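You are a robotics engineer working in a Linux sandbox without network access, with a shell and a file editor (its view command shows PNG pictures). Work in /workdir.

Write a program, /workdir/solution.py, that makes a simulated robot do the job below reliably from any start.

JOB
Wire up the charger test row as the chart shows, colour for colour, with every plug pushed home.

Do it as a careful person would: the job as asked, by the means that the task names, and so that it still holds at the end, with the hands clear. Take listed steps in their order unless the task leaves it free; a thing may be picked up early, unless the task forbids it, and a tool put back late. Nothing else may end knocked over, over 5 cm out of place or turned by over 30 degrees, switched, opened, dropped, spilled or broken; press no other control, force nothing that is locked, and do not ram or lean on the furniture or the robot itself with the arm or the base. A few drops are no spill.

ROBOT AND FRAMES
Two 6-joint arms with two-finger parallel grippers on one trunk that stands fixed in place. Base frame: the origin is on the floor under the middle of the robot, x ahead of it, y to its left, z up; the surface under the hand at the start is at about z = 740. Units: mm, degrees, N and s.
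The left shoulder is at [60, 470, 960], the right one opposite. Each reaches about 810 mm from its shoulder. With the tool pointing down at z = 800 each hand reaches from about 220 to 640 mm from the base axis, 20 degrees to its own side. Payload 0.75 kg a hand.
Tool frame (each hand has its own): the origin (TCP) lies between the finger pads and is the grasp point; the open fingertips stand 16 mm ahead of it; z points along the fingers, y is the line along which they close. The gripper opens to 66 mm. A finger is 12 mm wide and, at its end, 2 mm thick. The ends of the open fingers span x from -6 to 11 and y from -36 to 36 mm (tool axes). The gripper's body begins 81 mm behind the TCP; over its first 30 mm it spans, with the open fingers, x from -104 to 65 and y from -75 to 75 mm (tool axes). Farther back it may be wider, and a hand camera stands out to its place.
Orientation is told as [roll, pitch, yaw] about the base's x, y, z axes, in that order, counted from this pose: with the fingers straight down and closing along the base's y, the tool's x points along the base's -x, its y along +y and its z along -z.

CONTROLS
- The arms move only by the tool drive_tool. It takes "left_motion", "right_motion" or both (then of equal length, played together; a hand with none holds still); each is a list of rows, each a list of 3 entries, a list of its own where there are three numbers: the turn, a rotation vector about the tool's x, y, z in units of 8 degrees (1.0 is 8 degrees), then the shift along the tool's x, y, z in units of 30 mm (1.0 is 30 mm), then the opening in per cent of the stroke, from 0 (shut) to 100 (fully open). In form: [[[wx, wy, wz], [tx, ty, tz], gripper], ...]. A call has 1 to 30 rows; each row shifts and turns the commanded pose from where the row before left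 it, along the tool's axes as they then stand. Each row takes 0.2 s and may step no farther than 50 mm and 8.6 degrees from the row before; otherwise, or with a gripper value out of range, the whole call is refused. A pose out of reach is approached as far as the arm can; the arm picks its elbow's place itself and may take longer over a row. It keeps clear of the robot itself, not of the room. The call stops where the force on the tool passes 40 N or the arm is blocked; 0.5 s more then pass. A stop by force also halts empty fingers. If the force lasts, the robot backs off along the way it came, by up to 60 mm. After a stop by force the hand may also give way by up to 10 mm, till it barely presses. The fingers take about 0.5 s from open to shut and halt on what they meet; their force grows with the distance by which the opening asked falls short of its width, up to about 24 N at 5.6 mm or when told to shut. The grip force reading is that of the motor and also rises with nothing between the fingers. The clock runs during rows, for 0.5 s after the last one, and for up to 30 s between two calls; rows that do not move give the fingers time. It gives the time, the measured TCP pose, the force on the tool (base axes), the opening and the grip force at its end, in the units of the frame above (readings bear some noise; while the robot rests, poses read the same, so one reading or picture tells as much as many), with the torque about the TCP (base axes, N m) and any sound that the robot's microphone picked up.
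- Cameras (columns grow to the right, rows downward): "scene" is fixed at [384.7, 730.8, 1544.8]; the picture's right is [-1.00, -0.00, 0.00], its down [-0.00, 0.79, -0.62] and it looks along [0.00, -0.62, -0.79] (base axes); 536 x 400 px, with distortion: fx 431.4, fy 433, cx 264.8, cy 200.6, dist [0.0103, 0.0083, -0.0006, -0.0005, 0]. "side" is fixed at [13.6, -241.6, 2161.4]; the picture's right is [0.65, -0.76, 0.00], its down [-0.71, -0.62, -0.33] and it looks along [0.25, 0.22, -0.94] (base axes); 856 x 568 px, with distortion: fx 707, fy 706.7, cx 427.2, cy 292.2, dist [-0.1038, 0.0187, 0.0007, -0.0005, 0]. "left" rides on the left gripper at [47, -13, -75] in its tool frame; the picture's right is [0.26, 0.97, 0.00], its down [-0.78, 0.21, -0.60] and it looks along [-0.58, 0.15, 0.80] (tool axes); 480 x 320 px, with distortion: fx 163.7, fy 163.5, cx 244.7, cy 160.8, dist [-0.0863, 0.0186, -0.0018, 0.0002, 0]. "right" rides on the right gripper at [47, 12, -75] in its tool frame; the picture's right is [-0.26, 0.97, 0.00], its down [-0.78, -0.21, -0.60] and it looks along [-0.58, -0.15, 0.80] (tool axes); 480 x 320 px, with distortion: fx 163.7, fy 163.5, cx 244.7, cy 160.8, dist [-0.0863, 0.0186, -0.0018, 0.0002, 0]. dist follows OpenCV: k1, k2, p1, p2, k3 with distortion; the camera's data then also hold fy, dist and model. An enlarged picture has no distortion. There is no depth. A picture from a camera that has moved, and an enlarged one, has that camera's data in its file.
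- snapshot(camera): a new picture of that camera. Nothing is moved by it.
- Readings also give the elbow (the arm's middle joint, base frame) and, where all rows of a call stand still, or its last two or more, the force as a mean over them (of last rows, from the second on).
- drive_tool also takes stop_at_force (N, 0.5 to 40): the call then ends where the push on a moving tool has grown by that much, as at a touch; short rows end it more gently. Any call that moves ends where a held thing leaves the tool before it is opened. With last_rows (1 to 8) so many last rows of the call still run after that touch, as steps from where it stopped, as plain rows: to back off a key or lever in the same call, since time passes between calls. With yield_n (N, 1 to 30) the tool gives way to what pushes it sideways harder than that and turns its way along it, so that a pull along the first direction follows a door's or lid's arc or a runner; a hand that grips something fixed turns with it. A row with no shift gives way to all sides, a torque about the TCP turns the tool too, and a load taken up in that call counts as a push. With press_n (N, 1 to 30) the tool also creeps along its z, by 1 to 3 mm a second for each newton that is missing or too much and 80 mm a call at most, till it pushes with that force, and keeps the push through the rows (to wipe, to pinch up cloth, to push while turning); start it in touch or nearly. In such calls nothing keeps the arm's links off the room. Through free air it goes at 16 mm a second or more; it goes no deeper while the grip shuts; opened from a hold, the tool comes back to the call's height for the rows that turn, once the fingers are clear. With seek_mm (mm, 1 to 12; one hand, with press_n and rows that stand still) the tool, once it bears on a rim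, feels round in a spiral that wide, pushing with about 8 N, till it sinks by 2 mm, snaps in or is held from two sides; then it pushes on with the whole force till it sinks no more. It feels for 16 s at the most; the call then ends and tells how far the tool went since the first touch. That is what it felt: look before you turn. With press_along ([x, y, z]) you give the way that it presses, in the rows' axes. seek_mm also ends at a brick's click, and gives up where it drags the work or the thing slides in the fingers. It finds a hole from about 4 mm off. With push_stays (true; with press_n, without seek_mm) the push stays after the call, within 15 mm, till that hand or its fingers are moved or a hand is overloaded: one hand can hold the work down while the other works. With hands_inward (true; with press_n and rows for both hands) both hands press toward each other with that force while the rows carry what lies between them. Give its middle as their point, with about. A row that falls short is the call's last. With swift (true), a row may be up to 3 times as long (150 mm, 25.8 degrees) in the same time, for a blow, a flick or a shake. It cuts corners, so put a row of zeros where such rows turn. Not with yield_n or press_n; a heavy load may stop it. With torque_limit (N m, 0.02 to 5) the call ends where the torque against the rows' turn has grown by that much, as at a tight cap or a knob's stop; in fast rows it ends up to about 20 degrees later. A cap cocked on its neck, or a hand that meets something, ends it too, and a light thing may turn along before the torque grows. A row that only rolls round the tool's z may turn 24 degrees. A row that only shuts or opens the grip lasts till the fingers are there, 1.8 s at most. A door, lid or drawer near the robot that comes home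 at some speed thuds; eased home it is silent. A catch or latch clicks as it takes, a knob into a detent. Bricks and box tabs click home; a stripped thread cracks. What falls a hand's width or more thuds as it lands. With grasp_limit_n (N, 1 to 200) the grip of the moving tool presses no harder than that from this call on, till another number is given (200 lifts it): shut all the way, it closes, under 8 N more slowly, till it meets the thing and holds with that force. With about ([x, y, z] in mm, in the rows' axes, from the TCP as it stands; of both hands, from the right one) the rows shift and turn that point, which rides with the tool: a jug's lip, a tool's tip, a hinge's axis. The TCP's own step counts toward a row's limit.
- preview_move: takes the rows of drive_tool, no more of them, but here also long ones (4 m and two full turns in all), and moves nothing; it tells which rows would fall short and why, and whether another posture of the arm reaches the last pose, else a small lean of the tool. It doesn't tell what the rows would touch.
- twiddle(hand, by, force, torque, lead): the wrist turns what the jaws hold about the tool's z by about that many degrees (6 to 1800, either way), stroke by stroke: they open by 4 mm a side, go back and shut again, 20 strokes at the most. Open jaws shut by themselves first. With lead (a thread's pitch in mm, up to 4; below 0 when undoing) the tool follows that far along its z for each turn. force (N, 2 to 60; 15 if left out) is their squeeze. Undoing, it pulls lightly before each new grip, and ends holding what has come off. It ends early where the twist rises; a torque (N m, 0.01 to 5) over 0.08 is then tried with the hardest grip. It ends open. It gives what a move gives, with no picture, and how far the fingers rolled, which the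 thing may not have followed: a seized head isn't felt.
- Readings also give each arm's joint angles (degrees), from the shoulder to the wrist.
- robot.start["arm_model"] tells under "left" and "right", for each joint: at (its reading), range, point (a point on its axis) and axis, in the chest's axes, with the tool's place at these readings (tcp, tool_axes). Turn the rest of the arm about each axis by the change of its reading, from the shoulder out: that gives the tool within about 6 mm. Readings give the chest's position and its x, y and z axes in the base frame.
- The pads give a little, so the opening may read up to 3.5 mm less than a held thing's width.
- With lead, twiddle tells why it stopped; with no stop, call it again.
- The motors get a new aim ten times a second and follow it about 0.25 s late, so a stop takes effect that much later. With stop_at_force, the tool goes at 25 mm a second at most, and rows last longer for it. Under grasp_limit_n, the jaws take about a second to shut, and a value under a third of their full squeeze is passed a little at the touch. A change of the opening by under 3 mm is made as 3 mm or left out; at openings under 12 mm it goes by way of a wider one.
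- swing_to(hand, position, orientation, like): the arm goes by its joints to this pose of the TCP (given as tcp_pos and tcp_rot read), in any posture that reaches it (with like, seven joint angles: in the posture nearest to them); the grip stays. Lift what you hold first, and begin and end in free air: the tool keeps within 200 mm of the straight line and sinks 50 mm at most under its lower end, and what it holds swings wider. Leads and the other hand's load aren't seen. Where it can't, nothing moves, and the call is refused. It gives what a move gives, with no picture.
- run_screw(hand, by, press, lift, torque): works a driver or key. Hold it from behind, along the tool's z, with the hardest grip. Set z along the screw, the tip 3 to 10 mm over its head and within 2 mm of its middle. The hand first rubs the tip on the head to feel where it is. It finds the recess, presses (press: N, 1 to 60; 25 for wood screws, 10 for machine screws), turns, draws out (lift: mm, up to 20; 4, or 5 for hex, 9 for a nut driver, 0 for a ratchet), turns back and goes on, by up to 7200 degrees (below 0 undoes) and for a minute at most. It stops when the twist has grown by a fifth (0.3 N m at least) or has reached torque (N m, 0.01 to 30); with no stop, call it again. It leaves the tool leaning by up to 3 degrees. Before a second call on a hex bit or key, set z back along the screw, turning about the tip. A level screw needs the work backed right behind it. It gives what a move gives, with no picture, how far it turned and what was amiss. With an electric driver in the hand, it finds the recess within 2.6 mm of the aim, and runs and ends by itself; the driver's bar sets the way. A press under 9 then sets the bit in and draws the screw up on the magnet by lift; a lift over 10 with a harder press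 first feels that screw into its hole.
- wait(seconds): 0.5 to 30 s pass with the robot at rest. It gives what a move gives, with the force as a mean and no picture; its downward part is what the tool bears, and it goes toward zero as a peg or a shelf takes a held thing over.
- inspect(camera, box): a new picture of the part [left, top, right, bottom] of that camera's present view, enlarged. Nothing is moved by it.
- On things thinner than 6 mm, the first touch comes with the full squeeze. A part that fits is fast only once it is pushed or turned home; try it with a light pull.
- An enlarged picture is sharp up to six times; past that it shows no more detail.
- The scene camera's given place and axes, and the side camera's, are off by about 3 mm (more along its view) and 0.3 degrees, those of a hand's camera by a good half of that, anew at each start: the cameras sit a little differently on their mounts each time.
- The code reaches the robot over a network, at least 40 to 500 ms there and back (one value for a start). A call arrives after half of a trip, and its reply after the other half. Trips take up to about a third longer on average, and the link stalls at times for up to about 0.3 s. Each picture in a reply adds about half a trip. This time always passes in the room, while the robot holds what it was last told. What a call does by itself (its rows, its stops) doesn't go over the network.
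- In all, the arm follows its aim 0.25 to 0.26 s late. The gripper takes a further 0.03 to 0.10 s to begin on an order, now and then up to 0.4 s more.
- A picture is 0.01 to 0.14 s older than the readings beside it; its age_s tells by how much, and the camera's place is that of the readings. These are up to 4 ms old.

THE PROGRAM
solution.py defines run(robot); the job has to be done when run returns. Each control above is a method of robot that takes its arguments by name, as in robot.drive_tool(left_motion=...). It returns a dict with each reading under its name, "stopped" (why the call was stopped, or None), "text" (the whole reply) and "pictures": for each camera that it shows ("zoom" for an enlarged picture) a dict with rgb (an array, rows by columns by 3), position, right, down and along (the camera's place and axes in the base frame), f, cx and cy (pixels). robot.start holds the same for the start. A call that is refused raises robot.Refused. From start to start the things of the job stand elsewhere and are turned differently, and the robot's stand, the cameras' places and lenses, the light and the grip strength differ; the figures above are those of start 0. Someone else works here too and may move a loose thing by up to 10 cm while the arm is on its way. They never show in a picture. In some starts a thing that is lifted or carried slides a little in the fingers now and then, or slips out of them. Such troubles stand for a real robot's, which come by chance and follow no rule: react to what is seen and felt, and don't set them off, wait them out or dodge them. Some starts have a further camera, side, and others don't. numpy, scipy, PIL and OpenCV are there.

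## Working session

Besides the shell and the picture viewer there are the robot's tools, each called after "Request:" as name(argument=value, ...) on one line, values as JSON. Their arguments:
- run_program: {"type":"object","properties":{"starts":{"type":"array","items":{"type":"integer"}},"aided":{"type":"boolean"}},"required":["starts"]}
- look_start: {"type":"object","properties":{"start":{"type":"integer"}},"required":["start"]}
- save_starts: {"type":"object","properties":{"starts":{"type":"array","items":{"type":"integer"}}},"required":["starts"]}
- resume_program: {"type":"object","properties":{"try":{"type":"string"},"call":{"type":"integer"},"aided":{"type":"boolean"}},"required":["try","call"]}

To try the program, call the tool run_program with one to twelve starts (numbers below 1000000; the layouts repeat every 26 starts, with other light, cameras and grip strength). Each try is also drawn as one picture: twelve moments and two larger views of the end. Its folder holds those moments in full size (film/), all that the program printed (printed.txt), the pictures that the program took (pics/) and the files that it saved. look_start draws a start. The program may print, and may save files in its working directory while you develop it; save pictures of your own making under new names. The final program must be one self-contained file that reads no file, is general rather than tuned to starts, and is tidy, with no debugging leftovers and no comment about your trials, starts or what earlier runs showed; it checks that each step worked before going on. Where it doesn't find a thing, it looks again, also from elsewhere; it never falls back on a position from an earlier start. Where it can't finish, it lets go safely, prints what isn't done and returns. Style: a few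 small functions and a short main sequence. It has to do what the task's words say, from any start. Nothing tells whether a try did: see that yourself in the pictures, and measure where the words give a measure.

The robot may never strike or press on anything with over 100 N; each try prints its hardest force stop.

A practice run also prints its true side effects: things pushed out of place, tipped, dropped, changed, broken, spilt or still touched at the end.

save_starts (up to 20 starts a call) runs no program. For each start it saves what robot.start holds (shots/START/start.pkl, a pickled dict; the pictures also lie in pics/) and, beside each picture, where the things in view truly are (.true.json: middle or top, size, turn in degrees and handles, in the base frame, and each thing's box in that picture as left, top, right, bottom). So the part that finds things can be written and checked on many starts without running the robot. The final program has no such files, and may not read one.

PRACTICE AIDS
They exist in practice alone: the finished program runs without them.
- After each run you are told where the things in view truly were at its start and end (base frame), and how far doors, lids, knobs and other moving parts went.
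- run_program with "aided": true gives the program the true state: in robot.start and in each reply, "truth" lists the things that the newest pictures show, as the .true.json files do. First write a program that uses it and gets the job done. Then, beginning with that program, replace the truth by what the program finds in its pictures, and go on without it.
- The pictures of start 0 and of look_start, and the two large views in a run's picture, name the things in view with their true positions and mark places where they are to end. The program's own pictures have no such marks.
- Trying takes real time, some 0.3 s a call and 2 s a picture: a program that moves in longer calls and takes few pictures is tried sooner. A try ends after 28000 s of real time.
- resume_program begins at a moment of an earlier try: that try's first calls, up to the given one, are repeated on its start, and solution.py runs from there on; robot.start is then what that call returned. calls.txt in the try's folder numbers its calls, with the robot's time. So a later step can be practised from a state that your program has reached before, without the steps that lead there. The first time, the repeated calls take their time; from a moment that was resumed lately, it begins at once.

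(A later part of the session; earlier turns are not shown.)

```bash
cd /workdir && cat src/vision.py
```

```text
# ---------------------------------------------------------------- pictures

def sample(image, uv):
    flat = np.asarray(uv, np.float32).reshape(-1, uv.shape[-2], 2)
    values = cv2.remap(image, flat, None, cv2.INTER_LINEAR)
    return values.reshape(uv.shape[:-1] + image.shape[2:])


def tone_features(rgb):
    """Two log chromas and a down-weighted log brightness."""
    r, g, b = np.moveaxis(np.log(np.maximum(rgb, 0) + 12), -1, 0)
    return np.stack([r - g, b - g, 0.3 * (r + g + b) / 3], -1)


def tone_gaps(rgb):
    """How far colours are from each lead's and, last, from the bare bench's."""
    features = tone_features(rgb)
    gaps = [np.linalg.norm(features - tone_features(TONES[name]), axis=-1) for name in (*LEADS, 'wood', 'shade')]
    return np.array(gaps[:-2] + [np.minimum(*gaps[-2:])])


class View:
    """An undistorted picture, balanced on the bench's wood. pose is the camera's in the row's frame."""

    def __init__(self, picture, gains=1.0, balance=True):
        self.f, self.centre = picture['f'], np.array([picture['cx'], picture['cy']])
        axes = np.transpose([picture['right'], picture['down'], picture['along']])
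        self.told = pose(picture['position'], Rotation.from_matrix(axes).as_matrix())
        self.pose = self.told
        rgb = cv2.GaussianBlur(np.asarray(picture['rgb'], np.float32), (0, 0), 0.6)
        self.gains = np.ones(3) * gains
        few = rgb[::4, ::4].reshape(-1, 3)
        for tolerance in (0.2, 0.08) if balance else ():
            gap = tone_features(few * self.gains) - tone_features(TONES['wood'])
            wood = (np.hypot(gap[:, 0], gap[:, 1]) < tolerance) & (abs(gap[:, 2]) < 0.18)
            if wood.mean() > 0.1:
                self.gains = TONES['wood'] / np.median(few[wood], axis=0)
        self.rgb = (rgb * self.gains).astype(np.float32)
        self.clear = np.zeros(rgb.shape[:2], np.float32)
        self.clear[2:-2, 2:-2] = 1

    def pixels(self, points):
        """Where points given in the camera's axes show."""
        return self.f * points[..., :2] / np.maximum(points[..., 2:], 1) + self.centre

    def hide(self, points, margin=0):
        """Leave out the hull of points given in the camera's axes."""
        hull = cv2.convexHull(np.round(self.pixels(points)).astype(np.int32))
        cv2.fillConvexPoly(self.clear, hull, 0)
        if margin >= 1:
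            cv2.polylines(self.clear, [hull], True, 0, int(2 * margin))

    def shows(self, uv):
        return sample(self.clear, uv) > 0.99

    def likeness(self, colour):
        """For each pixel, 0 to 1: how much nearer it is to a lead's colour than to any other."""
        gaps = tone_gaps(self.rgb)
        own, other = gaps[LEADS.index(colour)], np.delete(gaps, LEADS.index(colour), 0).min(0)
        return np.clip(0.5 + 1.5 * (other - own) / (other + own + 1e-6), 0, 1).astype(np.float32)


Fit = namedtuple('Fit', 'pose covariance found share merit')


def lay_out(view, eye, outline):
    """An outline as a camera at eye sees it: its points in the camera's axes, pixels and normals."""
    points, tangents, across, weights, steps = outline(eye[:3, 3])
    local = apply(inverse(eye), points)
    uv = view.pixels(local)
    normals = unit(view.pixels(local + 0.1 * tangents @ eye[:3, :3]) - uv)[:, ::-1] * [1, -1]
    normals *= np.sign(((view.pixels(local + 0.1 * across @ eye[:3, :3]) - uv) * normals).sum(1))[:, None]
    return local, uv, normals, weights, steps


def edge_profiles(view, uv, normals, offsets, steps, likeness):
    """Edge strength along each normal: by the expected colour step, or by leaving a plug's colour."""
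    def at(image, shift):
        return sample(image, uv[:, None] + (offsets + shift)[None, :, None] * normals[:, None])

    change = (at(view.rgb, 0.8) - at(view.rgb, -0.8)) / (0.5 * (at(view.rgb, 2.5) + at(view.rgb, -2.5)) + 15)
    if likeness is None:
        strength = (change * steps[:, None]).sum(2) / (steps ** 2).sum(1)[:, None]
        return strength * (at(view.clear, 2) * at(view.clear, -2) > 0.99)
    strength = np.linalg.norm(change, axis=2) * np.clip(at(likeness, -2.5) - 0.8 * at(likeness, 2.5), 0, 1)
    return strength * (at(view.clear, -2) > 0.99)


def strongest(profiles, offsets):
    i = np.clip(profiles.argmax(1), 1, len(offsets) - 2)
    a, b, c = (profiles[np.arange(len(i)), i + k] for k in (-1, 0, 1))
    place = offsets[i] + (offsets[1] - offsets[0]) * np.clip((a - c) / np.minimum(2 * (a - 2 * b + c), -1e-9), -0.5, 0.5)
    return place, b * ((b >= a) & (b >= c) & (a > 0) & (c > 0))


def fit_edges(view, outline, guess, covariance, reaches, slack, likeness=None, start=None):
    """Move the camera's pose in a thing's frame until the thing's outline lies on the picture's edges.
    reaches are the search distances in pixels, slack is the model's error in mm."""
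    eye, prior = guess if start is None else start, np.linalg.inv(covariance)
    for reach in reaches:
        local, uv, normals, weights, steps = lay_out(view, eye, outline)
        seen = (local[:, 2] > 20) & view.shows(uv - 2 * normals) if len(uv) else np.zeros(0, bool)
        if seen.sum() < 8:
            return Fit(guess, covariance, 0, 0.0, -np.inf)
        local, uv, normals, weights = local[seen], uv[seen], normals[seen], weights[seen]
        offsets = np.arange(-reach - 0.5, reach + 0.6, 0.5)
        profiles = edge_profiles(view, uv, normals, offsets, None if steps is None else steps[seen], likeness)
        gaps, strength = strongest(profiles * np.exp(-0.2 * (offsets / reach) ** 2), offsets)
        noise = np.hypot(0.5, slack * view.f / local[:, 2])
        trust = weights * np.clip(strength / 0.2, 0, 1) ** 2 * (strength > 0.05) / noise ** 2
        sight = local / local[:, 2:]
        slope = np.c_[normals, -(normals * sight[:, :2]).sum(1)] * view.f / local[:, 2:]
        J = -np.c_[slope, np.cross(local, slope)]
        step, pull = np.zeros(6), prior @ between(eye, guess)
        for _ in range(6):
            w = trust / (1 + ((gaps - J @ step) / (reach / 4)) ** 2)
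            information = J.T @ (J * w[:, None]) + prior
            step = np.linalg.solve(information, J.T @ (w * gaps) + pull)
        eye = moved(eye, step)
    good = (strength > 0.05) & (abs(gaps - J @ step) < 0.6 + noise / 2)
    support = np.clip(strength / 0.15, 0, 1) / (1 + ((gaps - J @ step) / (0.5 + noise / 2)) ** 2)
    return Fit(eye, np.linalg.inv(information), int(good.sum()), float(good.mean()), float((support - 0.3).sum()))


def swing_search(view, eye, span):
    """The camera's pose, turned by up to span degrees, that lays most of the row's edges on the picture's."""
    local, uv, normals, weights, steps = lay_out(view, eye, row_outline)
    near = (local[:, 2] > 20) & np.all(abs(uv - view.centre) < 2 * view.f, axis=1)
    if near.sum() < 20:
        return eye
    local, normals, steps = local[near], normals[near], steps[near] / (steps[near] ** 2).sum(1)[:, None]
    grid = np.radians(np.linspace(-span, span, 2 * int(np.radians(span) * view.f / 2 + 1) + 1))
    turns = Rotation.from_rotvec(np.stack(np.meshgrid(grid, grid, grid[::2]), -1).reshape(-1, 3)).as_matrix()
    log = np.log(cv2.GaussianBlur(view.rgb, (0, 0), 1.0) + 15)
    clear = cv2.erode(view.clear, np.ones((5, 5)))[..., None]
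    gradient = [cv2.Sobel(log, -1, *order) / 8 * clear for order in ((1, 0), (0, 1))]
    scores = []
    for chunk in np.array_split(turns, len(turns) // 500 + 1):
        gx, gy = ((sample(g, view.pixels(local @ chunk)) * steps).sum(2) for g in gradient)
        along, aside = gx * normals[:, 0] + gy * normals[:, 1], gx * normals[:, 1] - gy * normals[:, 0]
        scores.append(np.clip(along - abs(aside), -0.02, 0.1).sum(1))
    return eye @ pose(axes=turns[np.concatenate(scores).argmax()])


def carried(covariance, T):
    """The covariance of steps in a frame's axes, told for the frame that lies at T in it."""
    R, (x, y, z) = T[:3, :3].T, T[:3, 3]
    A = np.block([[R, R @ np.array([[0, z, -y], [-z, 0, x], [y, -x, 0]])], [np.zeros((3, 3)), R]])
    return A @ covariance @ A.T


def fit_plug(view, colour, guesses, covariance, reach):
    """The best pose of a plug in the camera's frame, refined from guesses that each come with a handicap.
    covariance is in the plug's axes, reach in mm."""
    likeness, fits = view.likeness(colour), []
    for guess, handicap in guesses:
        pixels = max(3.0, reach * view.f / guess[2, 3])
        fit = fit_edges(view, partial(plug_outline, colour=colour), inverse(guess), carried(covariance, inverse(guess)),
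                        np.r_[pixels, np.geomspace(pixels, 2.5, 6), 2.5], 0.15, likeness)
        step = between(guess, inverse(fit.pose))
        strayed = step @ np.linalg.solve(covariance, step) / 4
        fits.append(fit._replace(pose=inverse(fit.pose), merit=fit.merit - handicap - strayed))
    return max(fits, key=lambda fit: fit.merit)


def rides_on(view, plug, colour, other):
    """Whether another lead shows at a lifted plug, too thick to be lying on the bench and longer than a glint."""
    scale, half = view.f / plug[2, 3], half_size(colour) + [0, 4, 2]
    near = np.zeros(view.clear.shape, np.uint8)
    cv2.fillConvexPoly(near, cv2.convexHull(np.int32(view.pixels(apply(plug, corners(-half - 10 * X, half - 4 * X))))), 1)
    mask = np.uint8((tone_gaps(view.rgb).argmin(0) == LEADS.index(other)) & (view.clear > 0))
    disc = cv2.getStructuringElement(cv2.MORPH_ELLIPSE, (max(1, int(1.6 * CORD * scale)),) * 2)
    count, parts = cv2.connectedComponents(cv2.morphologyEx(mask, cv2.MORPH_OPEN, disc))
    inside, outside = (np.bincount(parts[near == k], minlength=count)[1:] / scale ** 2 for k in (1, 0))
    log('  rides', other, inside, outside)  #D
    return inside[outside > 5].sum() > 30


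def underside(plug, colour):
    """The height of the lowest point of a plug's body."""
    return plug[2, 3] - abs(plug[2, :3]) @ (half_size(colour) - 2) - 2


def resting_poses(plug, colour, eye):
    """The ways in which a plug may lie, rolled by its cord or propped up, that show at one place from an eye."""
    sight = (eye - plug[:3, 3]) / (eye - plug[:3, 3])[2]
    rolls = (0, 22, -22, 55, -55, 90) if colour in USB else (0, 18, -18, 45)
    for roll, (pitch, lift, back) in product(rolls, ((0, 0, 0), (0, 0, 6), (18, 1, 0), (-12, 3, 0), (5, 7, 0))):
        T = pose(plug[:3, 3] - back * plug[:3, 0], euler(roll, pitch, heading(plug)))
        yield pose((lift - underside(T, colour)) * sight) @ T, min(abs(roll), 30) / 15 + abs(pitch) / 12 + lift / 4


def grid(corner, axes, size, cell):
    """Points of a level grid: rows run against x and columns against y from a corner, in these axes."""
    down, across = np.meshgrid(*((np.arange(int(s / cell)) + 0.5) * cell for s in size), indexing='ij')
    return corner - down[..., None] * axes[:, 0] - across[..., None] * axes[:, 1]


def colours_at(view, points, margin=0):
    """The colours of points, and which of them show at least margin pixels clear of the fingers."""
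    local = apply(inverse(view.pose), points)
    uv = view.pixels(local)
    clear = view.clear.copy()
    clear[2:-2, 2:-2] = cv2.erode(clear[2:-2, 2:-2], np.ones((2 * margin + 1,) * 2))
    return sample(view.rgb, uv), (sample(clear, uv) > 0.99) & (local[..., 2] > 20)


def hidden(points, sight, row, obstacles):
    """Which points have the stand or an obstacle in their line of sight."""
    blocked = crosses(apply(row, points), sight @ row[:3, :3].T, STAND[0], STAND[1] + 4)
    near = points[:, 0] > -130
    for low, high in obstacles:
        blocked[near] |= crosses(points[near], sight[near], low - 1, high + 1)
    return blocked


def find_row(view, cell=2.5):
    """Match the boxes' pale tops and their print in a view whose pose is in the base frame."""
    x, y = np.meshgrid(100 - np.arange(cell / 2, 110, cell), 390 - np.arange(cell / 2, 780, cell), indexing='ij')
    tops, ink = np.zeros((2,) + x.shape, np.float32)
    for low, high in BOXES:
        tops[(x > low[0]) & (x < high[0]) & (y > low[1]) & (y < high[1])] = 1
    for middle in STATIONS:
        ink[(abs(np.hypot(y - middle, x - 35) - 24) < 0.7 * cell) | ((abs(y - middle) < 7) & (abs(x - 35) < 12))] = 1
    for middle in (SUPPLY, METER):
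        ink[(abs(y - middle) < 70) & ((abs(x - 61) < 14) | (abs(x - 21) < 7))] = 1
    best = (-1.0, None)
    for yaw in np.arange(-20, 20.1, 1.5):
        axes = euler(0, 0, yaw)
        corner = axes @ [850, 650, BENCH_HEIGHT + 79]
        rgb, seen = colours_at(view, grid(corner, axes, (550, 1300), cell))
        log = np.log(rgb + 8)
        pale = np.clip(log[..., 2] - log[..., 0], -0.45, -0.1) * seen - 0.45 * ~seen
        light = log.mean(2)
        dark = np.minimum(cv2.morphologyEx(light, cv2.MORPH_CLOSE, np.ones((7, 7))) - light, 0.6) * (pale > -0.3)
        score = sum(cv2.matchTemplate(np.float32(image), pattern, cv2.TM_CCOEFF_NORMED)
                    for image, pattern in ((pale, tops), (cv2.blur(np.float32(dark), (3, 3)), ink)))
        _, peak, _, (j, i) = cv2.minMaxLoc(score)
        if peak > best[0]:
            best = (peak, pose(corner - axes @ [i * cell + 100, j * cell + 390, 79], axes))
    return best


BARE = len(LEADS)


def colour_mixes():
    """Labels and colours, relative to the wood's, of the leads in light, shade and glare, and of their blurred rims."""
    mixes = [(BARE, np.full(3, light)) for light in (0.6, 0.8, 1.0, 1.1)]
    for label, colour in enumerate(LEADS):
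        tone = TONES[colour]
        for look in (tone, tone * (1 if colour == 'white' else 0.7), 0.75 * tone + 64):
            mixes += [(label if share > (0.7 if colour == 'black' else 0.4) else BARE, 1 + share * (look / TONES['wood'] - 1))
                      for share in (0.15, 0.33, 0.5, 0.65, 0.8, 1)]
    return (np.array(column) for column in zip(*mixes))


def lead_labels(rgb, seen):
    """Which lead, or BARE, each seen cell of a view from above shows."""
    ratio = rgb / TONES['wood']
    light = ratio.mean(2)
    wood = seen & (np.ptp(ratio, axis=2) < 0.2 * light) & (light > 0.45)
    light[~wood] = np.median(light[wood]) if wood.any() else 1
    level = cv2.medianBlur(np.uint8(np.minimum(100 * light, 255)), 21) / 100
    labels, mixes = colour_mixes()
    dimmed = np.eye(3) - 0.7 / 3
    return labels[cKDTree(mixes @ dimmed).query(ratio[seen] / level[seen, None] @ dimmed)[1]]


class Bench:
    """A map of the bench top: the lead that each cell last showed, and whether it may have changed since."""
    CELL, CORNER = 1.5, np.array([120, 606, 6.0])
    POINTS = grid(CORNER, np.eye(3), (423, 1212), CELL)

    def __init__(self, row):
        x, y = self.POINTS[..., 0], self.POINTS[..., 1]
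        self.open = ((x < -3) | (abs(y) > BOXES[0][1][1] + 3)) & (apply(row, self.POINTS)[..., 0] > STAND[1][0] - 14)
        self.cells = np.full(x.shape, BARE)
        self.stale = self.open.copy()
        self.mistaken = []

    def within(self, point, radius):
        return np.linalg.norm(self.POINTS[..., :2] - point[:2], axis=2) < radius

    def paint(self, view, row, obstacles):
        rgb, seen = colours_at(view, self.POINTS, int(view.f / 40))
        seen &= self.open
        sight = unit(view.pose[:3, 3] - self.POINTS[seen])
        seen[seen] = (sight[:, 2] > 0.6) & ~hidden(self.POINTS[seen], sight, row, obstacles)
        self.cells[seen] = lead_labels(rgb, seen)
        self.stale[seen] = False

    def disturb(self, colour, point):
        """Note that a lead has been taken from a place, which may have moved anything."""
        self.cells[self.within(point, 45) & self.own(colour)] = BARE
        self.stale, self.mistaken = self.open.copy(), []

    def stalest(self, colour=None):
        """The place most worth a look, along a lead if one is given. None if all is known."""
        stale = cv2.morphologyEx(np.uint8(self.stale), cv2.MORPH_OPEN, np.ones((7, 7)))
        worth = cv2.blur(np.float32(stale), (161, 81)) * stale
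        if colour:
            known = self.own(colour) | self.within(np.mean(CHART[colour], axis=0), 30)
            worth /= 1 + (cv2.distanceTransform(np.uint8(~known), cv2.DIST_L2, 3) * self.CELL / 40) ** 2
        else:
            worth *= (abs(self.POINTS[..., 1]) < 500) * (1 + self.POINTS[..., 1] / 700)
        return self.POINTS.reshape(-1, 3)[worth.argmax()] if worth.any() else None

    def shares(self, mask, places, xs, ys):
        """For each place (x, y, yaw), the mean of a mask over a lattice of points laid there."""
        places = np.atleast_2d(places)
        lattice = np.array([complex(x, y) for x in xs for y in ys])
        at = (places[:, 0] + 1j * places[:, 1])[:, None] + np.exp(1j * np.radians(places[:, 2:])) * lattice
        uv = np.stack([self.CORNER[1] - at.imag, self.CORNER[0] - at.real], -1) / self.CELL - 0.5
        return sample(np.float32(mask), uv).mean(1)

    def own(self, colour):
        return self.cells == LEADS.index(colour)

    def foreign(self, colour):
        """The cells of other leads, without specks and rims."""
        others = np.uint8(~self.own(colour) & (self.cells != BARE))
        return cv2.morphologyEx(others, cv2.MORPH_OPEN, np.ones((2, 2)))

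    def plugs(self, colour):
        """Poses of the patches of a colour that are shaped like a plug with its cord, the best first."""
        own, half = np.float32(self.own(colour)), half_size(colour)[1]
        mass, soft = (cv2.GaussianBlur(own, (0, 0), size / self.CELL) for size in (5, 1.2))
        cord, covered = cv2.dilate(own, np.ones((3, 3))), self.foreign(colour)
        inside = np.linspace(-11, 11, 6), np.array([-1, 0, 1]) * (half / 3 + 2.5)
        found = []
        for peak in self.POINTS[(mass > 0.5) & (mass == cv2.dilate(mass, np.ones((15, 15))))][:40]:
            places = np.array(list(product(*(p + np.arange(-6, 7, 2) for p in peak[:2]), range(0, 360, 10))))
            body = self.shares(soft + 0.6 * covered, places, *inside)
            tail = self.shares(np.maximum(cord, 0.4 * covered), places, np.linspace(-36, -18, 7), [0])
            halo = self.shares(soft, places, (-32, -24, -8, 0, 8), (-half - 5, half + 5))
            nose = self.shares(soft, places, (27, 31, 35), (-6, -3, 0, 3, 6))
            scores = body + 0.4 * tail - 0.6 * halo - 0.9 * nose - 0.1 * self.shares(soft, places, (17, 20), (-6, 0, 6))
            found.append((scores.max(), lying(*places[scores.argmax()])))
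        plugs = []
        for score, plug in sorted(found, key=lambda match: -match[0]):
            taken = [other[:3, 3] for other in plugs] + [place for name, place in self.mistaken if name == colour]
            if score > 0.95 and all(distance(plug[:3, 3], place) > 16 for place in taken):
                plugs.append(plug)
        self.scores = sorted((round(float(f[0]), 2) for f in found), reverse=True)  #D
        return plugs

    def share(self, mask, T, xs, ys):
        return self.shares(mask, (*T[:2, 3], heading(T)), xs, ys)[0]

    def clutter(self, colour, plug, along=0.0):
        """The share of the fingers' way to a plug that other leads and its own cord take up."""
        xs, width = along + np.linspace(-8, 8, 9), half_size(colour)[1] + 10
        return (self.share(self.foreign(colour), plug, xs, np.linspace(-width, width, 23))
                + self.share(self.own(colour), plug, xs, (-width, 2 - width, width - 2, width)) / 4)

    def cover(self, colour, plug):
        """The share of a plug and its strain relief that other leads lie on."""
        ys = np.linspace(-1, 1, 9) * (half_size(colour)[1] - 1.5)
        return self.share(self.foreign(colour), plug, np.linspace(-20, 10, 16), ys)

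    def neighbours(self, colour, plug):
        """The other leads that come close to a plug."""
        foreign, lattice = self.foreign(colour), (np.linspace(-34, 8, 22), np.linspace(-20, 20, 21))
        return [other for other in LEADS if self.share(foreign * self.own(other), plug, *lattice) > 0.008]

    def cord_pieces(self, colour):
        """Poses of straight pieces of a lead's cord."""
        own, pieces = self.own(colour), []
        depth = cv2.distanceTransform(np.uint8(own), cv2.DIST_L2, 3)
        for point in self.POINTS[own & (depth == cv2.dilate(depth, np.ones((3, 3)))) & (depth < 3)]:
            if all(distance(point, other[:3, 3]) > 15 for other in pieces):
                places = [(*point[:2], yaw) for yaw in range(-90, 90, 6)]
                along = self.shares(depth, places, np.linspace(-14, 14, 15), [0])
                if self.shares(own, places[along.argmax()], np.linspace(-14, 14, 15), [0])[0] > 0.9:
                    pieces.append(lying(*places[along.argmax()], CORD))
        return pieces

    def lost_end(self, colour):
        """Where a lead whose plug can't be made out most likely ends: at a doubtful patch, or far from its sockets."""
        doubtful = [place for name, place in self.mistaken if name == colour]
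        points = [piece[:3, 3] for piece in self.cord_pieces(colour)] + [np.array(CHART[colour][0])]
        return doubtful[0] if doubtful else max(points, key=lambda point: distance(point, np.mean(CHART[colour], axis=0)))
```

```bash
cd /workdir && cat src/arm.py; cat src/model.py
```

```text
# ---------------------------------------------------------------- the robot

class Calibration:
    """A Kalman filter over the row's place and, for each arm, its joint offsets and camera mount."""

    def __init__(self, row):
        arm = np.r_[0.6, 0.6, 0.8, 2.0, 1.5, 2.0, [1.7] * 3, np.radians([0.2] * 3)]
        self.x = np.r_[row[:3, 3], heading(row), np.zeros(24)]
        self.P = np.diag(np.r_[9, 9, 2, 0.8, arm, arm] ** 2)

    @staticmethod
    def split(x, side):
        own = x[4:16] if side == 'left' else x[16:]
        return pose(x[:3], euler(0, 0, x[3])), own[:6], own[6:]

    def camera(self, arm, view, x):
        row, offsets, mount = self.split(x, arm.side)
        error = arm.chain.forward(arm.joints + offsets) @ inverse(arm.chain.forward(arm.joints))
        return inverse(row) @ moved(error @ view.told, mount)

    def update(self, arm, view, span=0.0):
        """Fit the row in a view of this arm's camera, and learn from the fit if it is sound."""
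        guess = view.pose
        A = np.transpose([between(guess, self.camera(arm, view, self.x + 0.001 * e)) / 0.001 for e in np.eye(28)])
        S = A @ self.P @ A.T + spread(0.5, 0.15)
        reach = max(3.0, view.f / 60)
        fit = fit_edges(view, row_outline, guess, S, np.r_[reach, np.geomspace(reach, 2, 5)], 0.6,
                        start=swing_search(view, guess, span) if span else None)
        step = between(guess, fit.pose)
        weight = np.linalg.inv(S)
        if fit.found < 20 or fit.share < 0.4 or step @ weight @ step > 30:
            return None
        gain = self.P @ A.T @ weight
        self.x = self.x + gain @ step
        self.P = self.P - gain @ (S - fit.covariance) @ gain.T + 1e-4 * np.diag(np.diag(self.P))
        view.pose = fit.pose
        return fit

    def centre(self, arm, point):
        """Learn that a point given in the camera's axes lies midway between the fingers."""
        def aside(x):
            return apply(moved(arm.mount, self.split(x, arm.side)[2]), point)[1]

        A = np.array([(aside(self.x + 0.001 * e) - aside(self.x)) / 0.001 for e in np.eye(28)])
        gain = self.P @ A / (A @ self.P @ A + 0.4)
        self.x, self.P = self.x - gain * aside(self.x), self.P - np.outer(gain, A @ self.P)


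class Setback(Exception):
    """A step that did not work. The hand lets go and the step is planned anew."""


class Arm:
    """One arm with its camera. Poses are true ones in the row's frame unless they are called read."""
    PLAY = np.array([0.15, 0.85, 0.5, 0.25, 0.25, 0.2])       # half the friction dead band of each joint
    STIFFNESS = np.array([3.4, 3.8, 5.0, 2.0, 2.0, 2.0])      # N m a degree
    SAFE = 112.0                                              # a height of the TCP that clears everything

    def __init__(self, robot, side, calibration):
        self.robot, self.side, self.calibration = robot, side, calibration
        self.chain = Chain(robot.start, side)
        self.sounds = ''
        self.note(robot.start)
        self.aim, self.grip = self.read, 66.0
        self.lens = robot.start['pictures'][side]
        view = View(self.lens)
        self.gains = view.gains
        self.mount = inverse(self.chain.forward(self.chain.start)) @ view.told

    def note(self, reply):
        self.reply = reply
        self.read = pose(reply[self.side + '_tcp_pos'], euler(*reply[self.side + '_tcp_rot']) @ FINGERS_DOWN)
        self.joints = np.array(reply[self.side + '_joint angles'])[Chain.JOINTS]
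        self.opening = reply[self.side + '_opening']
        self.force = np.array(reply[self.side + '_ft_force'])
        self.listen(reply)

    def listen(self, reply):
        self.sounds += reply.get('heard') or ''
        if reply.get('heard'): log('  HEARD', reply['heard'], self.side, reply.get('time'))  #D

    @property
    def errors(self):
        return self.calibration.split(self.calibration.x, self.side)

    @property
    def tool(self):
        row, offsets, _ = self.errors
        error = self.chain.forward(self.joints + offsets) @ inverse(self.chain.forward(self.joints))
        return inverse(row) @ error @ self.read

    @property
    def camera(self):
        """The camera's pose in the tool's frame."""
        return moved(self.mount, self.errors[2])

    def solve(self, T):
        """The joint readings for a pose, or None where it is beyond the arm or near a singularity."""
        row, offsets, _ = self.errors
        q = self.chain.solve(row @ T)
        return q - offsets if q is not None and self.chain.allows(q - offsets) else None

    def strain(self, T):
        """0 for an easy posture, more toward the limits."""
        q = self.solve(T)
        if q is None:
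            return np.inf
        limits = np.maximum(0, np.maximum(self.chain.limits[:, 0] - q, q - self.chain.limits[:, 1]) + 14).sum() / 8
        return limits + max(0, 55 - q[2], q[2] - 135) / 14 + max(0, 25 - q[4]) / 8

    def winds(self, A, B):
        """Whether the hand would go the long way round between two poses, winding up a cord that it holds."""
        start, end = self.solve(A), self.solve(B)
        return start is not None and end is not None and abs(self.chain.swing(start, end)) > 0.95 * np.pi

    def drive(self, reads, pace=45.0, **options):
        """Play read poses in rows of at most pace mm. Raises a Setback if something stops the hand."""
        rows, aims = [], [self.aim]
        for T in reads:
            start, whole = aims[-1], between(aims[-1], T)
            count = int(max(np.linalg.norm(whole[:3]) / pace, np.degrees(np.linalg.norm(whole[3:])) / 8.4)) + 1
            aims += [moved(start, whole * (i + 1) / count) for i in range(count)]
        for a, b in zip(aims, aims[1:]):
            step = between(a, b)
            rows.append([(np.degrees(step[3:]) / 8).tolist(), (step[:3] / 30).tolist(), self.grip / 0.66])
        for i in range(0, len(rows), 30):
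            self.note(self.robot.drive_tool(**{self.side + '_motion': rows[i:i + 30]}, **options))
            if self.reply['stopped']:
                self.aim = self.read
                log('STOP', self.side, self.reply['stopped'], self.tool[:3, 3])  #D
                raise Setback(self.reply['stopped'])
            if 'reach' in self.reply['text']: log('SHORT', [l[l.index('reach') - 80:][:200] for l in self.reply['text'].split('\n') if 'reach' in l])  #D
        self.aim = aims[-1]
        rec_drive(self)  #D
        if np.linalg.norm(self.force) > 36.5:
            self.ease()

    def ease(self):
        """Back off a little from the force limit, at which the robot drops its aim without a word."""
        self.drive([moved(self.aim, 0.12 * between(self.aim, self.read))])
        log('  EASED', self.force)  #D
        if np.linalg.norm(self.force) < 17:
            self.aim = self.read

    def relax(self):
        self.drive([self.read], pace=10)

    def move(self, *postures, pace=40.0):
        """Go through joint angles on straight lines, as far as the arm's reach allows that."""
        qs = [self.chain.solve(self.aim)]
        for q in postures:
            qs += self.chain.line(qs[-1], q, pace)
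        self.drive([self.chain.forward(q) for q in qs[1:] + qs[-1:]])
        read = self.chain.solve(self.read)
        self.aim = self.chain.forward(read + np.clip(qs[-1] - read, -1.3 * self.PLAY, 1.3 * self.PLAY))
        if distance(self.read[:3, 3], self.chain.forward(qs[-1])[:3, 3]) > 30:
            raise Setback('the hand is held back')

    def shifted(self, q, shift):
        """The posture that shifts the tool from another: without a turn where the arm can do that."""
        shift = self.errors[0][:3, :3] @ shift
        straight = self.chain.solve(pose(shift) @ self.chain.forward(q))
        sound = straight is not None and self.chain.allows(straight) and abs(straight - q).max() < 45
        return straight if sound else self.chain.shifted(q, shift)

    def shift(self, *shifts, pace=15.0):
        """Go through shifts that all count from where the tool is."""
        self.move(*(self.shifted(self.chain.solve(self.read), shift) for shift in shifts), pace=pace)

    def posture(self, T):
        q = self.solve(T)
        if q is None:
            raise Setback('out of reach')
        return q

    def above(self, q):
        return self.shifted(q, max(0, self.SAFE + BENCH_HEIGHT - self.chain.forward(q)[2, 3]) * Z)

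    def travel(self, q, pace=40.0):
        """Go to a posture, over the top unless it is close by."""
        goal = self.chain.forward(q)
        if distance(self.read[:2, 3], goal[:2, 3]) < 25 and np.linalg.norm(between(self.read, goal)[3:]) < 0.5:
            self.move(q, pace=pace / 2)
        else:
            self.move(self.above(self.chain.solve(self.read)), self.above(q), q, pace=pace)

    def set_grip(self, opening, force=200):
        self.grip = float(opening)
        self.drive([self.aim] * 4, grasp_limit_n=force)

    def look(self, point=None, zoom=1.0, balance=False):
        """A picture, enlarged around a point of the row's frame, with the fingers masked."""
        size = np.array(self.lens['rgb'].shape[1::-1])
        middle = size / 2
        if point is not None:
            local = apply(inverse(self.tool @ self.camera), point)
            ray = local[:2] / max(local[2], 1)
            k1, k2 = self.lens['dist'][:2]
            r2 = min(ray @ ray, 4)
            middle = self.lens['f'] * ray * (1 + k1 * r2 + k2 * r2 ** 2) + [self.lens['cx'], self.lens['cy']]
        half = size / zoom / 2
        middle = np.clip(middle, half, size - half)
        box = [int(round(v)) for v in np.r_[middle - half, middle + half]]
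        reply = self.robot.inspect(camera=self.side, box=box)
        self.listen(reply)
        view = View(reply['pictures']['zoom'], self.gains, balance)
        self.gains = view.gains
        view.pose = self.calibration.camera(self, view, self.calibration.x)
        for part in fingers(self.opening):
            view.hide(apply(inverse(self.camera), part), view.f / 160)
        return view


class Glide:
    """Fine moves of a point of the tool. The wrist rests, while each of the three big joints
    is aimed past its friction, whose share is learnt from step to step."""

    def __init__(self, arm, point, goal, offset):
        """Start with the point at an offset from where the goal pose has it."""
        self.arm, self.point = arm, point
        self.lead, self.way = np.zeros(3), np.zeros(3)
        self.target, self.joints = apply(goal, point), arm.posture(goal)
        arm.travel(arm.chain.shifted(self.joints, arm.errors[0][:3, :3] @ offset, point), pace=30)

    @property
    def error(self):
        return apply(self.arm.tool, self.point) - self.target

    @property
    def slopes(self):
        return self.arm.errors[0][:3, :3].T @ self.arm.chain.slopes(self.arm.joints, self.point)

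    @property
    def push(self):
        """How far the aim leads the point beyond what friction needs, in mm."""
        return self.slopes[:, :3] @ self.lead

    def reading(self):
        return (self.arm.chain.solve(self.arm.read)[:3] + self.arm.joints[:3]) / 2

    def aim_at(self, goal, pace, bend=0.0):
        aim = np.r_[goal + self.lead + self.way * Arm.PLAY[:3], self.joints[3:]] + bend
        self.arm.drive([self.arm.chain.forward(aim)], pace)

    def step(self, shift, gain=0.4):
        wanted = np.linalg.solve(self.slopes[:, :3], shift)
        self.way = np.where(abs(wanted) > 0.03, np.sign(wanted), self.way)
        goal = self.reading() + wanted
        self.aim_at(goal, max(1.5, np.linalg.norm(shift) / 2))
        self.lead = np.clip(self.lead + gain * (goal - self.reading()), -4, 4)

    def press(self, force, resting=None):
        """Bend every joint so far that the point, which must bear on something, pushes with a force in N.
        A resting joint leaves part of its load to its friction, which keeps the force reading low."""
        self.way = np.sign(np.linalg.solve(self.slopes[:, :3], force)) * np.where(np.arange(3) == resting, -0.4, 1)
        self.aim_at(self.reading(), 10, np.degrees(force @ self.slopes) / 1000 / Arm.STIFFNESS)
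        log('    p', force, self.error, self.arm.force, self.arm.opening)  #D


# ---------------------------------------------------------------- the things of the job
# Everything is placed in the row's frame: the origin is on the bench under the middle
# of the front faces, x runs into the boxes, y to the left and z up.

PITCH = 159.5
STATIONS = (2 * PITCH, 0.0, -2 * PITCH)
SUPPLY, METER = PITCH, -PITCH
STATION_SIZE = (70.6, 53.2, 80.1)       # depth, half width, height
CASE_SIZE = (86.0, 90.3, 78.1)
BOXES = [(np.array([0, y - w, 0]), np.array([d, y + w, h]))
         for ys, (d, w, h) in ((STATIONS, STATION_SIZE), ((SUPPLY, METER), CASE_SIZE)) for y in ys]
BENCH_HEIGHT = 740.0
STAND = (np.array([-400.0, -900, 800]), np.array([181.0, 900, 832]))      # the robot's own slab, base frame


def station_dc(number):
    return 0.0, STATIONS[number - 1] + 27, 29.9


def station_usb(number):
    return 0.0, STATIONS[number - 1] - 27, 68.0


def case_socket(middle, place):
    return 0.0, middle + 100 - 40 * place, 33.9


CHART = {
    'red': (station_dc(1), case_socket(SUPPLY, 1)),
    'yellow': (case_socket(SUPPLY, 2), station_dc(2)),
    'green': (case_socket(SUPPLY, 3), station_dc(3)),
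    'black': (case_socket(SUPPLY, 4), case_socket(METER, 1)),
    'blue': (station_usb(1), case_socket(METER, 2)),
    'white': (station_usb(2), case_socket(METER, 3)),
    'orange': (case_socket(METER, 4), station_usb(3)),
}
USB = ('blue', 'white', 'orange')

# A plug's frame: the origin in the middle of its body, x toward the tip.
BODY = 13.0                             # half length of the body
TIP = 23.0
CORD = 2.2                              # a cord's radius


def half_size(colour):
    return np.array([BODY, 9.0 if colour in USB else 6.0, 6.0])


def period(colour):
    """The roll after which a plug looks the same."""
    return 180 if colour in USB else 90


def lead_length(colour):
    return distance(*CHART[colour]) + 195


def seated(socket, roll=0.0):
    """The pose of a plug that is home."""
    return pose(socket - BODY * X, euler(roll, 0, 0))


TONES = {name: np.array(rgb, float) for name, rgb in {
    'wood': (190, 165, 120), 'shade': (112, 96, 68), 'grain': (165, 125, 95), 'hole': (60, 50, 40),
    'grey': (125, 135, 150), 'cream': (200, 195, 180),
    'red': (190, 66, 60), 'yellow': (216, 188, 52), 'green': (62, 142, 78), 'black': (48, 47, 46),
    'blue': (58, 98, 178), 'white': (215, 215, 213), 'orange': (228, 124, 55)}.items()}
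LEADS = list(CHART)

# The hand in tool axes, as convex parts. A finger's y counts outward from its pad.
FINGER = [np.array([(s * x, y, z) for s in (1, -1) for x, y, z in part], float) for part in (
    [(6.2, 0.8, 16.3), (6.2, 2.8, 16.3), (6, 2.5, -48), (12.5, 22, -14), (12, 20, -48)],
    [(12.5, 10, -20), (12.5, 20, -14), (12.5, 29, -15), (12.5, 36, -21), (12.5, 37, -32), (12.5, 5, -48)],
    [(12, 5, -40), (12, 36, -34), (14, 6, -68), (14, 40, -68)])]
HOUSING = [corners(low, high) for low, high in (
    ((-28, -75, -111), (28, 75, -81)), ((-104, -30, -130), (65, 30, -81)), ((20, -30, -90), (60, 30, -68)))]


def fingers(opening):
    return [(part + opening / 2 * Y) * [1, s, 1] for part in FINGER for s in (1, -1)]


@lru_cache
def hand_points(opening):
    return np.array([a + t * (b - a) for part in fingers(opening) + HOUSING
                     for a, b in combinations(part, 2) for t in np.linspace(0, 1, 5)])


def row_edges():
    """Points on the row's sharp edges. Each has a tangent, a direction across it, the normal
    of its face, the step in log colour across it, a side that must be unseen, and a weight."""
    edges, none = [], np.zeros(3)

    def step(a, b):
        return np.log(TONES[b] / TONES[a])

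    def line(a, b, across, normal, change, gap, unseen=none, weight=1.0):
        a, b = np.array(a, float), np.array(b, float)
        count = max(2, int(np.linalg.norm(b - a) / gap))
        for t in (np.arange(count) + 0.5) / count:
            edges.append((a + t * (b - a), unit(b - a), across, normal, change, unseen, weight))

    def ring(middle, radius, change, count):
        for angle in np.arange(count) * 2 * np.pi / count:
            out = np.cos(angle) * Y + np.sin(angle) * Z
            edges.append((middle + radius * out, np.cross(X, out), out, -X, change, none, 1.0))

    def slot(middle, change):
        for s in (1, -1):
            line(middle + 2.9 * s * Z - 6 * Y, middle + 2.9 * s * Z + 6 * Y, s * Z, -X, change, 2.5)
            line(middle + 6.7 * s * Y - 2 * Z, middle + 6.7 * s * Y + 2 * Z, s * Y, -X, change, 1.3)

    depth, half, top = STATION_SIZE
    for number, y in enumerate(STATIONS, 1):
        for z, below, above in ((19.5, 'wood', 'black'), (42.8, 'black', 'grain'), (57.7, 'grain', 'white')):
            line([0, y - half + 3, z], [0, y + half - 3, z], Z, -X, step(below, above), 6)
            for s in (1, -1):
                line([3, y + s * half, z], [depth - 3, y + s * half, z], Z, s * Y, step(below, above), 8)
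        ring(station_dc(number), 7.15, step('white', 'black'), 16)
        ring(station_dc(number), 4.95, step('black', 'white'), 12)
        slot(station_usb(number), step('hole', 'white'))
        rim = step('white', 'wood')
        for s in (1, -1):
            side = y + s * (half - 0.3)
            line([0.6, side, 22], [0.6, side, 41], s * Y, -X, step('black', 'wood'), 4, s * Y, 0.3)
            line([4, side, top - 0.5], [depth - 4, side, top - 0.5], s * Y, Z, rim, 8, s * Y, 0.3)
        line([depth - 0.5, y - half + 4, top - 0.5], [depth - 0.5, y + half - 4, top - 0.5], X, Z, rim, 8, X, 0.3)
    depth, half, top = CASE_SIZE
    for y, tone in ((SUPPLY, 'grey'), (METER, 'cream')):
        for place in (1, 2, 3, 4):
            if y == SUPPLY or place == 1:
                ring(case_socket(y, place), 3.3, step('hole', tone), 16)
            else:
                slot(case_socket(y, place), step('hole', tone))
        hue = step('wood', tone) - step('wood', tone).mean()
        line([0, y - half + 5, 2.3], [0, y + half - 5, 2.3], Z, -X, hue, 6, weight=0.4)
        for s in (1, -1):
            side = y + s * (half - 0.5)
            line([1, side, 7], [1, side, top - 5], s * Y, -X, -hue, 8, s * Y, 0.2)
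    return [np.array(column, float) for column in zip(*edges)]


ROW_EDGES = row_edges()


def row_outline(eye, around=(0, 0, 0), radius=np.inf):
    points, tangents, across, normals, steps, unseen, weights = ROW_EDGES
    sight = unit(eye - points)
    seen = ((sight * normals).sum(1) > 0.15) & ((sight * unseen).sum(1) <= 0)
    seen &= np.linalg.norm(points - around, axis=1) < radius
    for low, high in BOXES:
        seen &= ~crosses(points + 2 * normals, sight, low, high)
    return points[seen], tangents[seen], across[seen], weights[seen], steps[seen]


def plug_outline(eye, colour, rounding=2.0):
    """Points on the silhouette of a plug's rounded body and strain relief."""
    half = half_size(colour)
    core, axes, found = half - rounding, np.eye(3), []
    for k in range(3):
        i, j = (k + 1) % 3, (k + 2) % 3
        for a, b in product((1, -1), repeat=2):
            middle = a * core[i] * axes[i] + b * core[j] * axes[j]
            out = unit(np.cross(axes[k], eye - middle))
            out *= np.sign(a * out[i] + b * out[j])
            if min(a * out[i], b * out[j]) >= 0:
                found += [(middle + t * axes[k] + rounding * out, axes[k], out)
                          for t in np.linspace(-core[k], core[k], 10 if k == 0 else 8)]
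    body = len(found)
    for s, x in product((1, -1), np.linspace(-22, -14.5, 5)):
        out = s * unit(np.cross(X, eye))
        found.append((x * X + (3.9 + 0.1 * (x + BODY)) * out, unit(X + 0.1 * out), out))
    points, tangents, across = (np.array(column) for column in zip(*found))
    sight = unit(eye - points)
    relief = np.arange(len(points)) >= body
    behind = crosses(points - 60 * sight, sight, -half - 0.5, half + 0.5)
    under = crosses(points - 60 * sight, sight, np.array([-30, -3.6, -3.6]), np.array([-BODY - 1, 3.6, 3.6]))
    keep = np.where(relief, ~behind, ~under)
    return points[keep], tangents[keep], across[keep], np.where(relief, 0.5, 1.0)[keep], None
```

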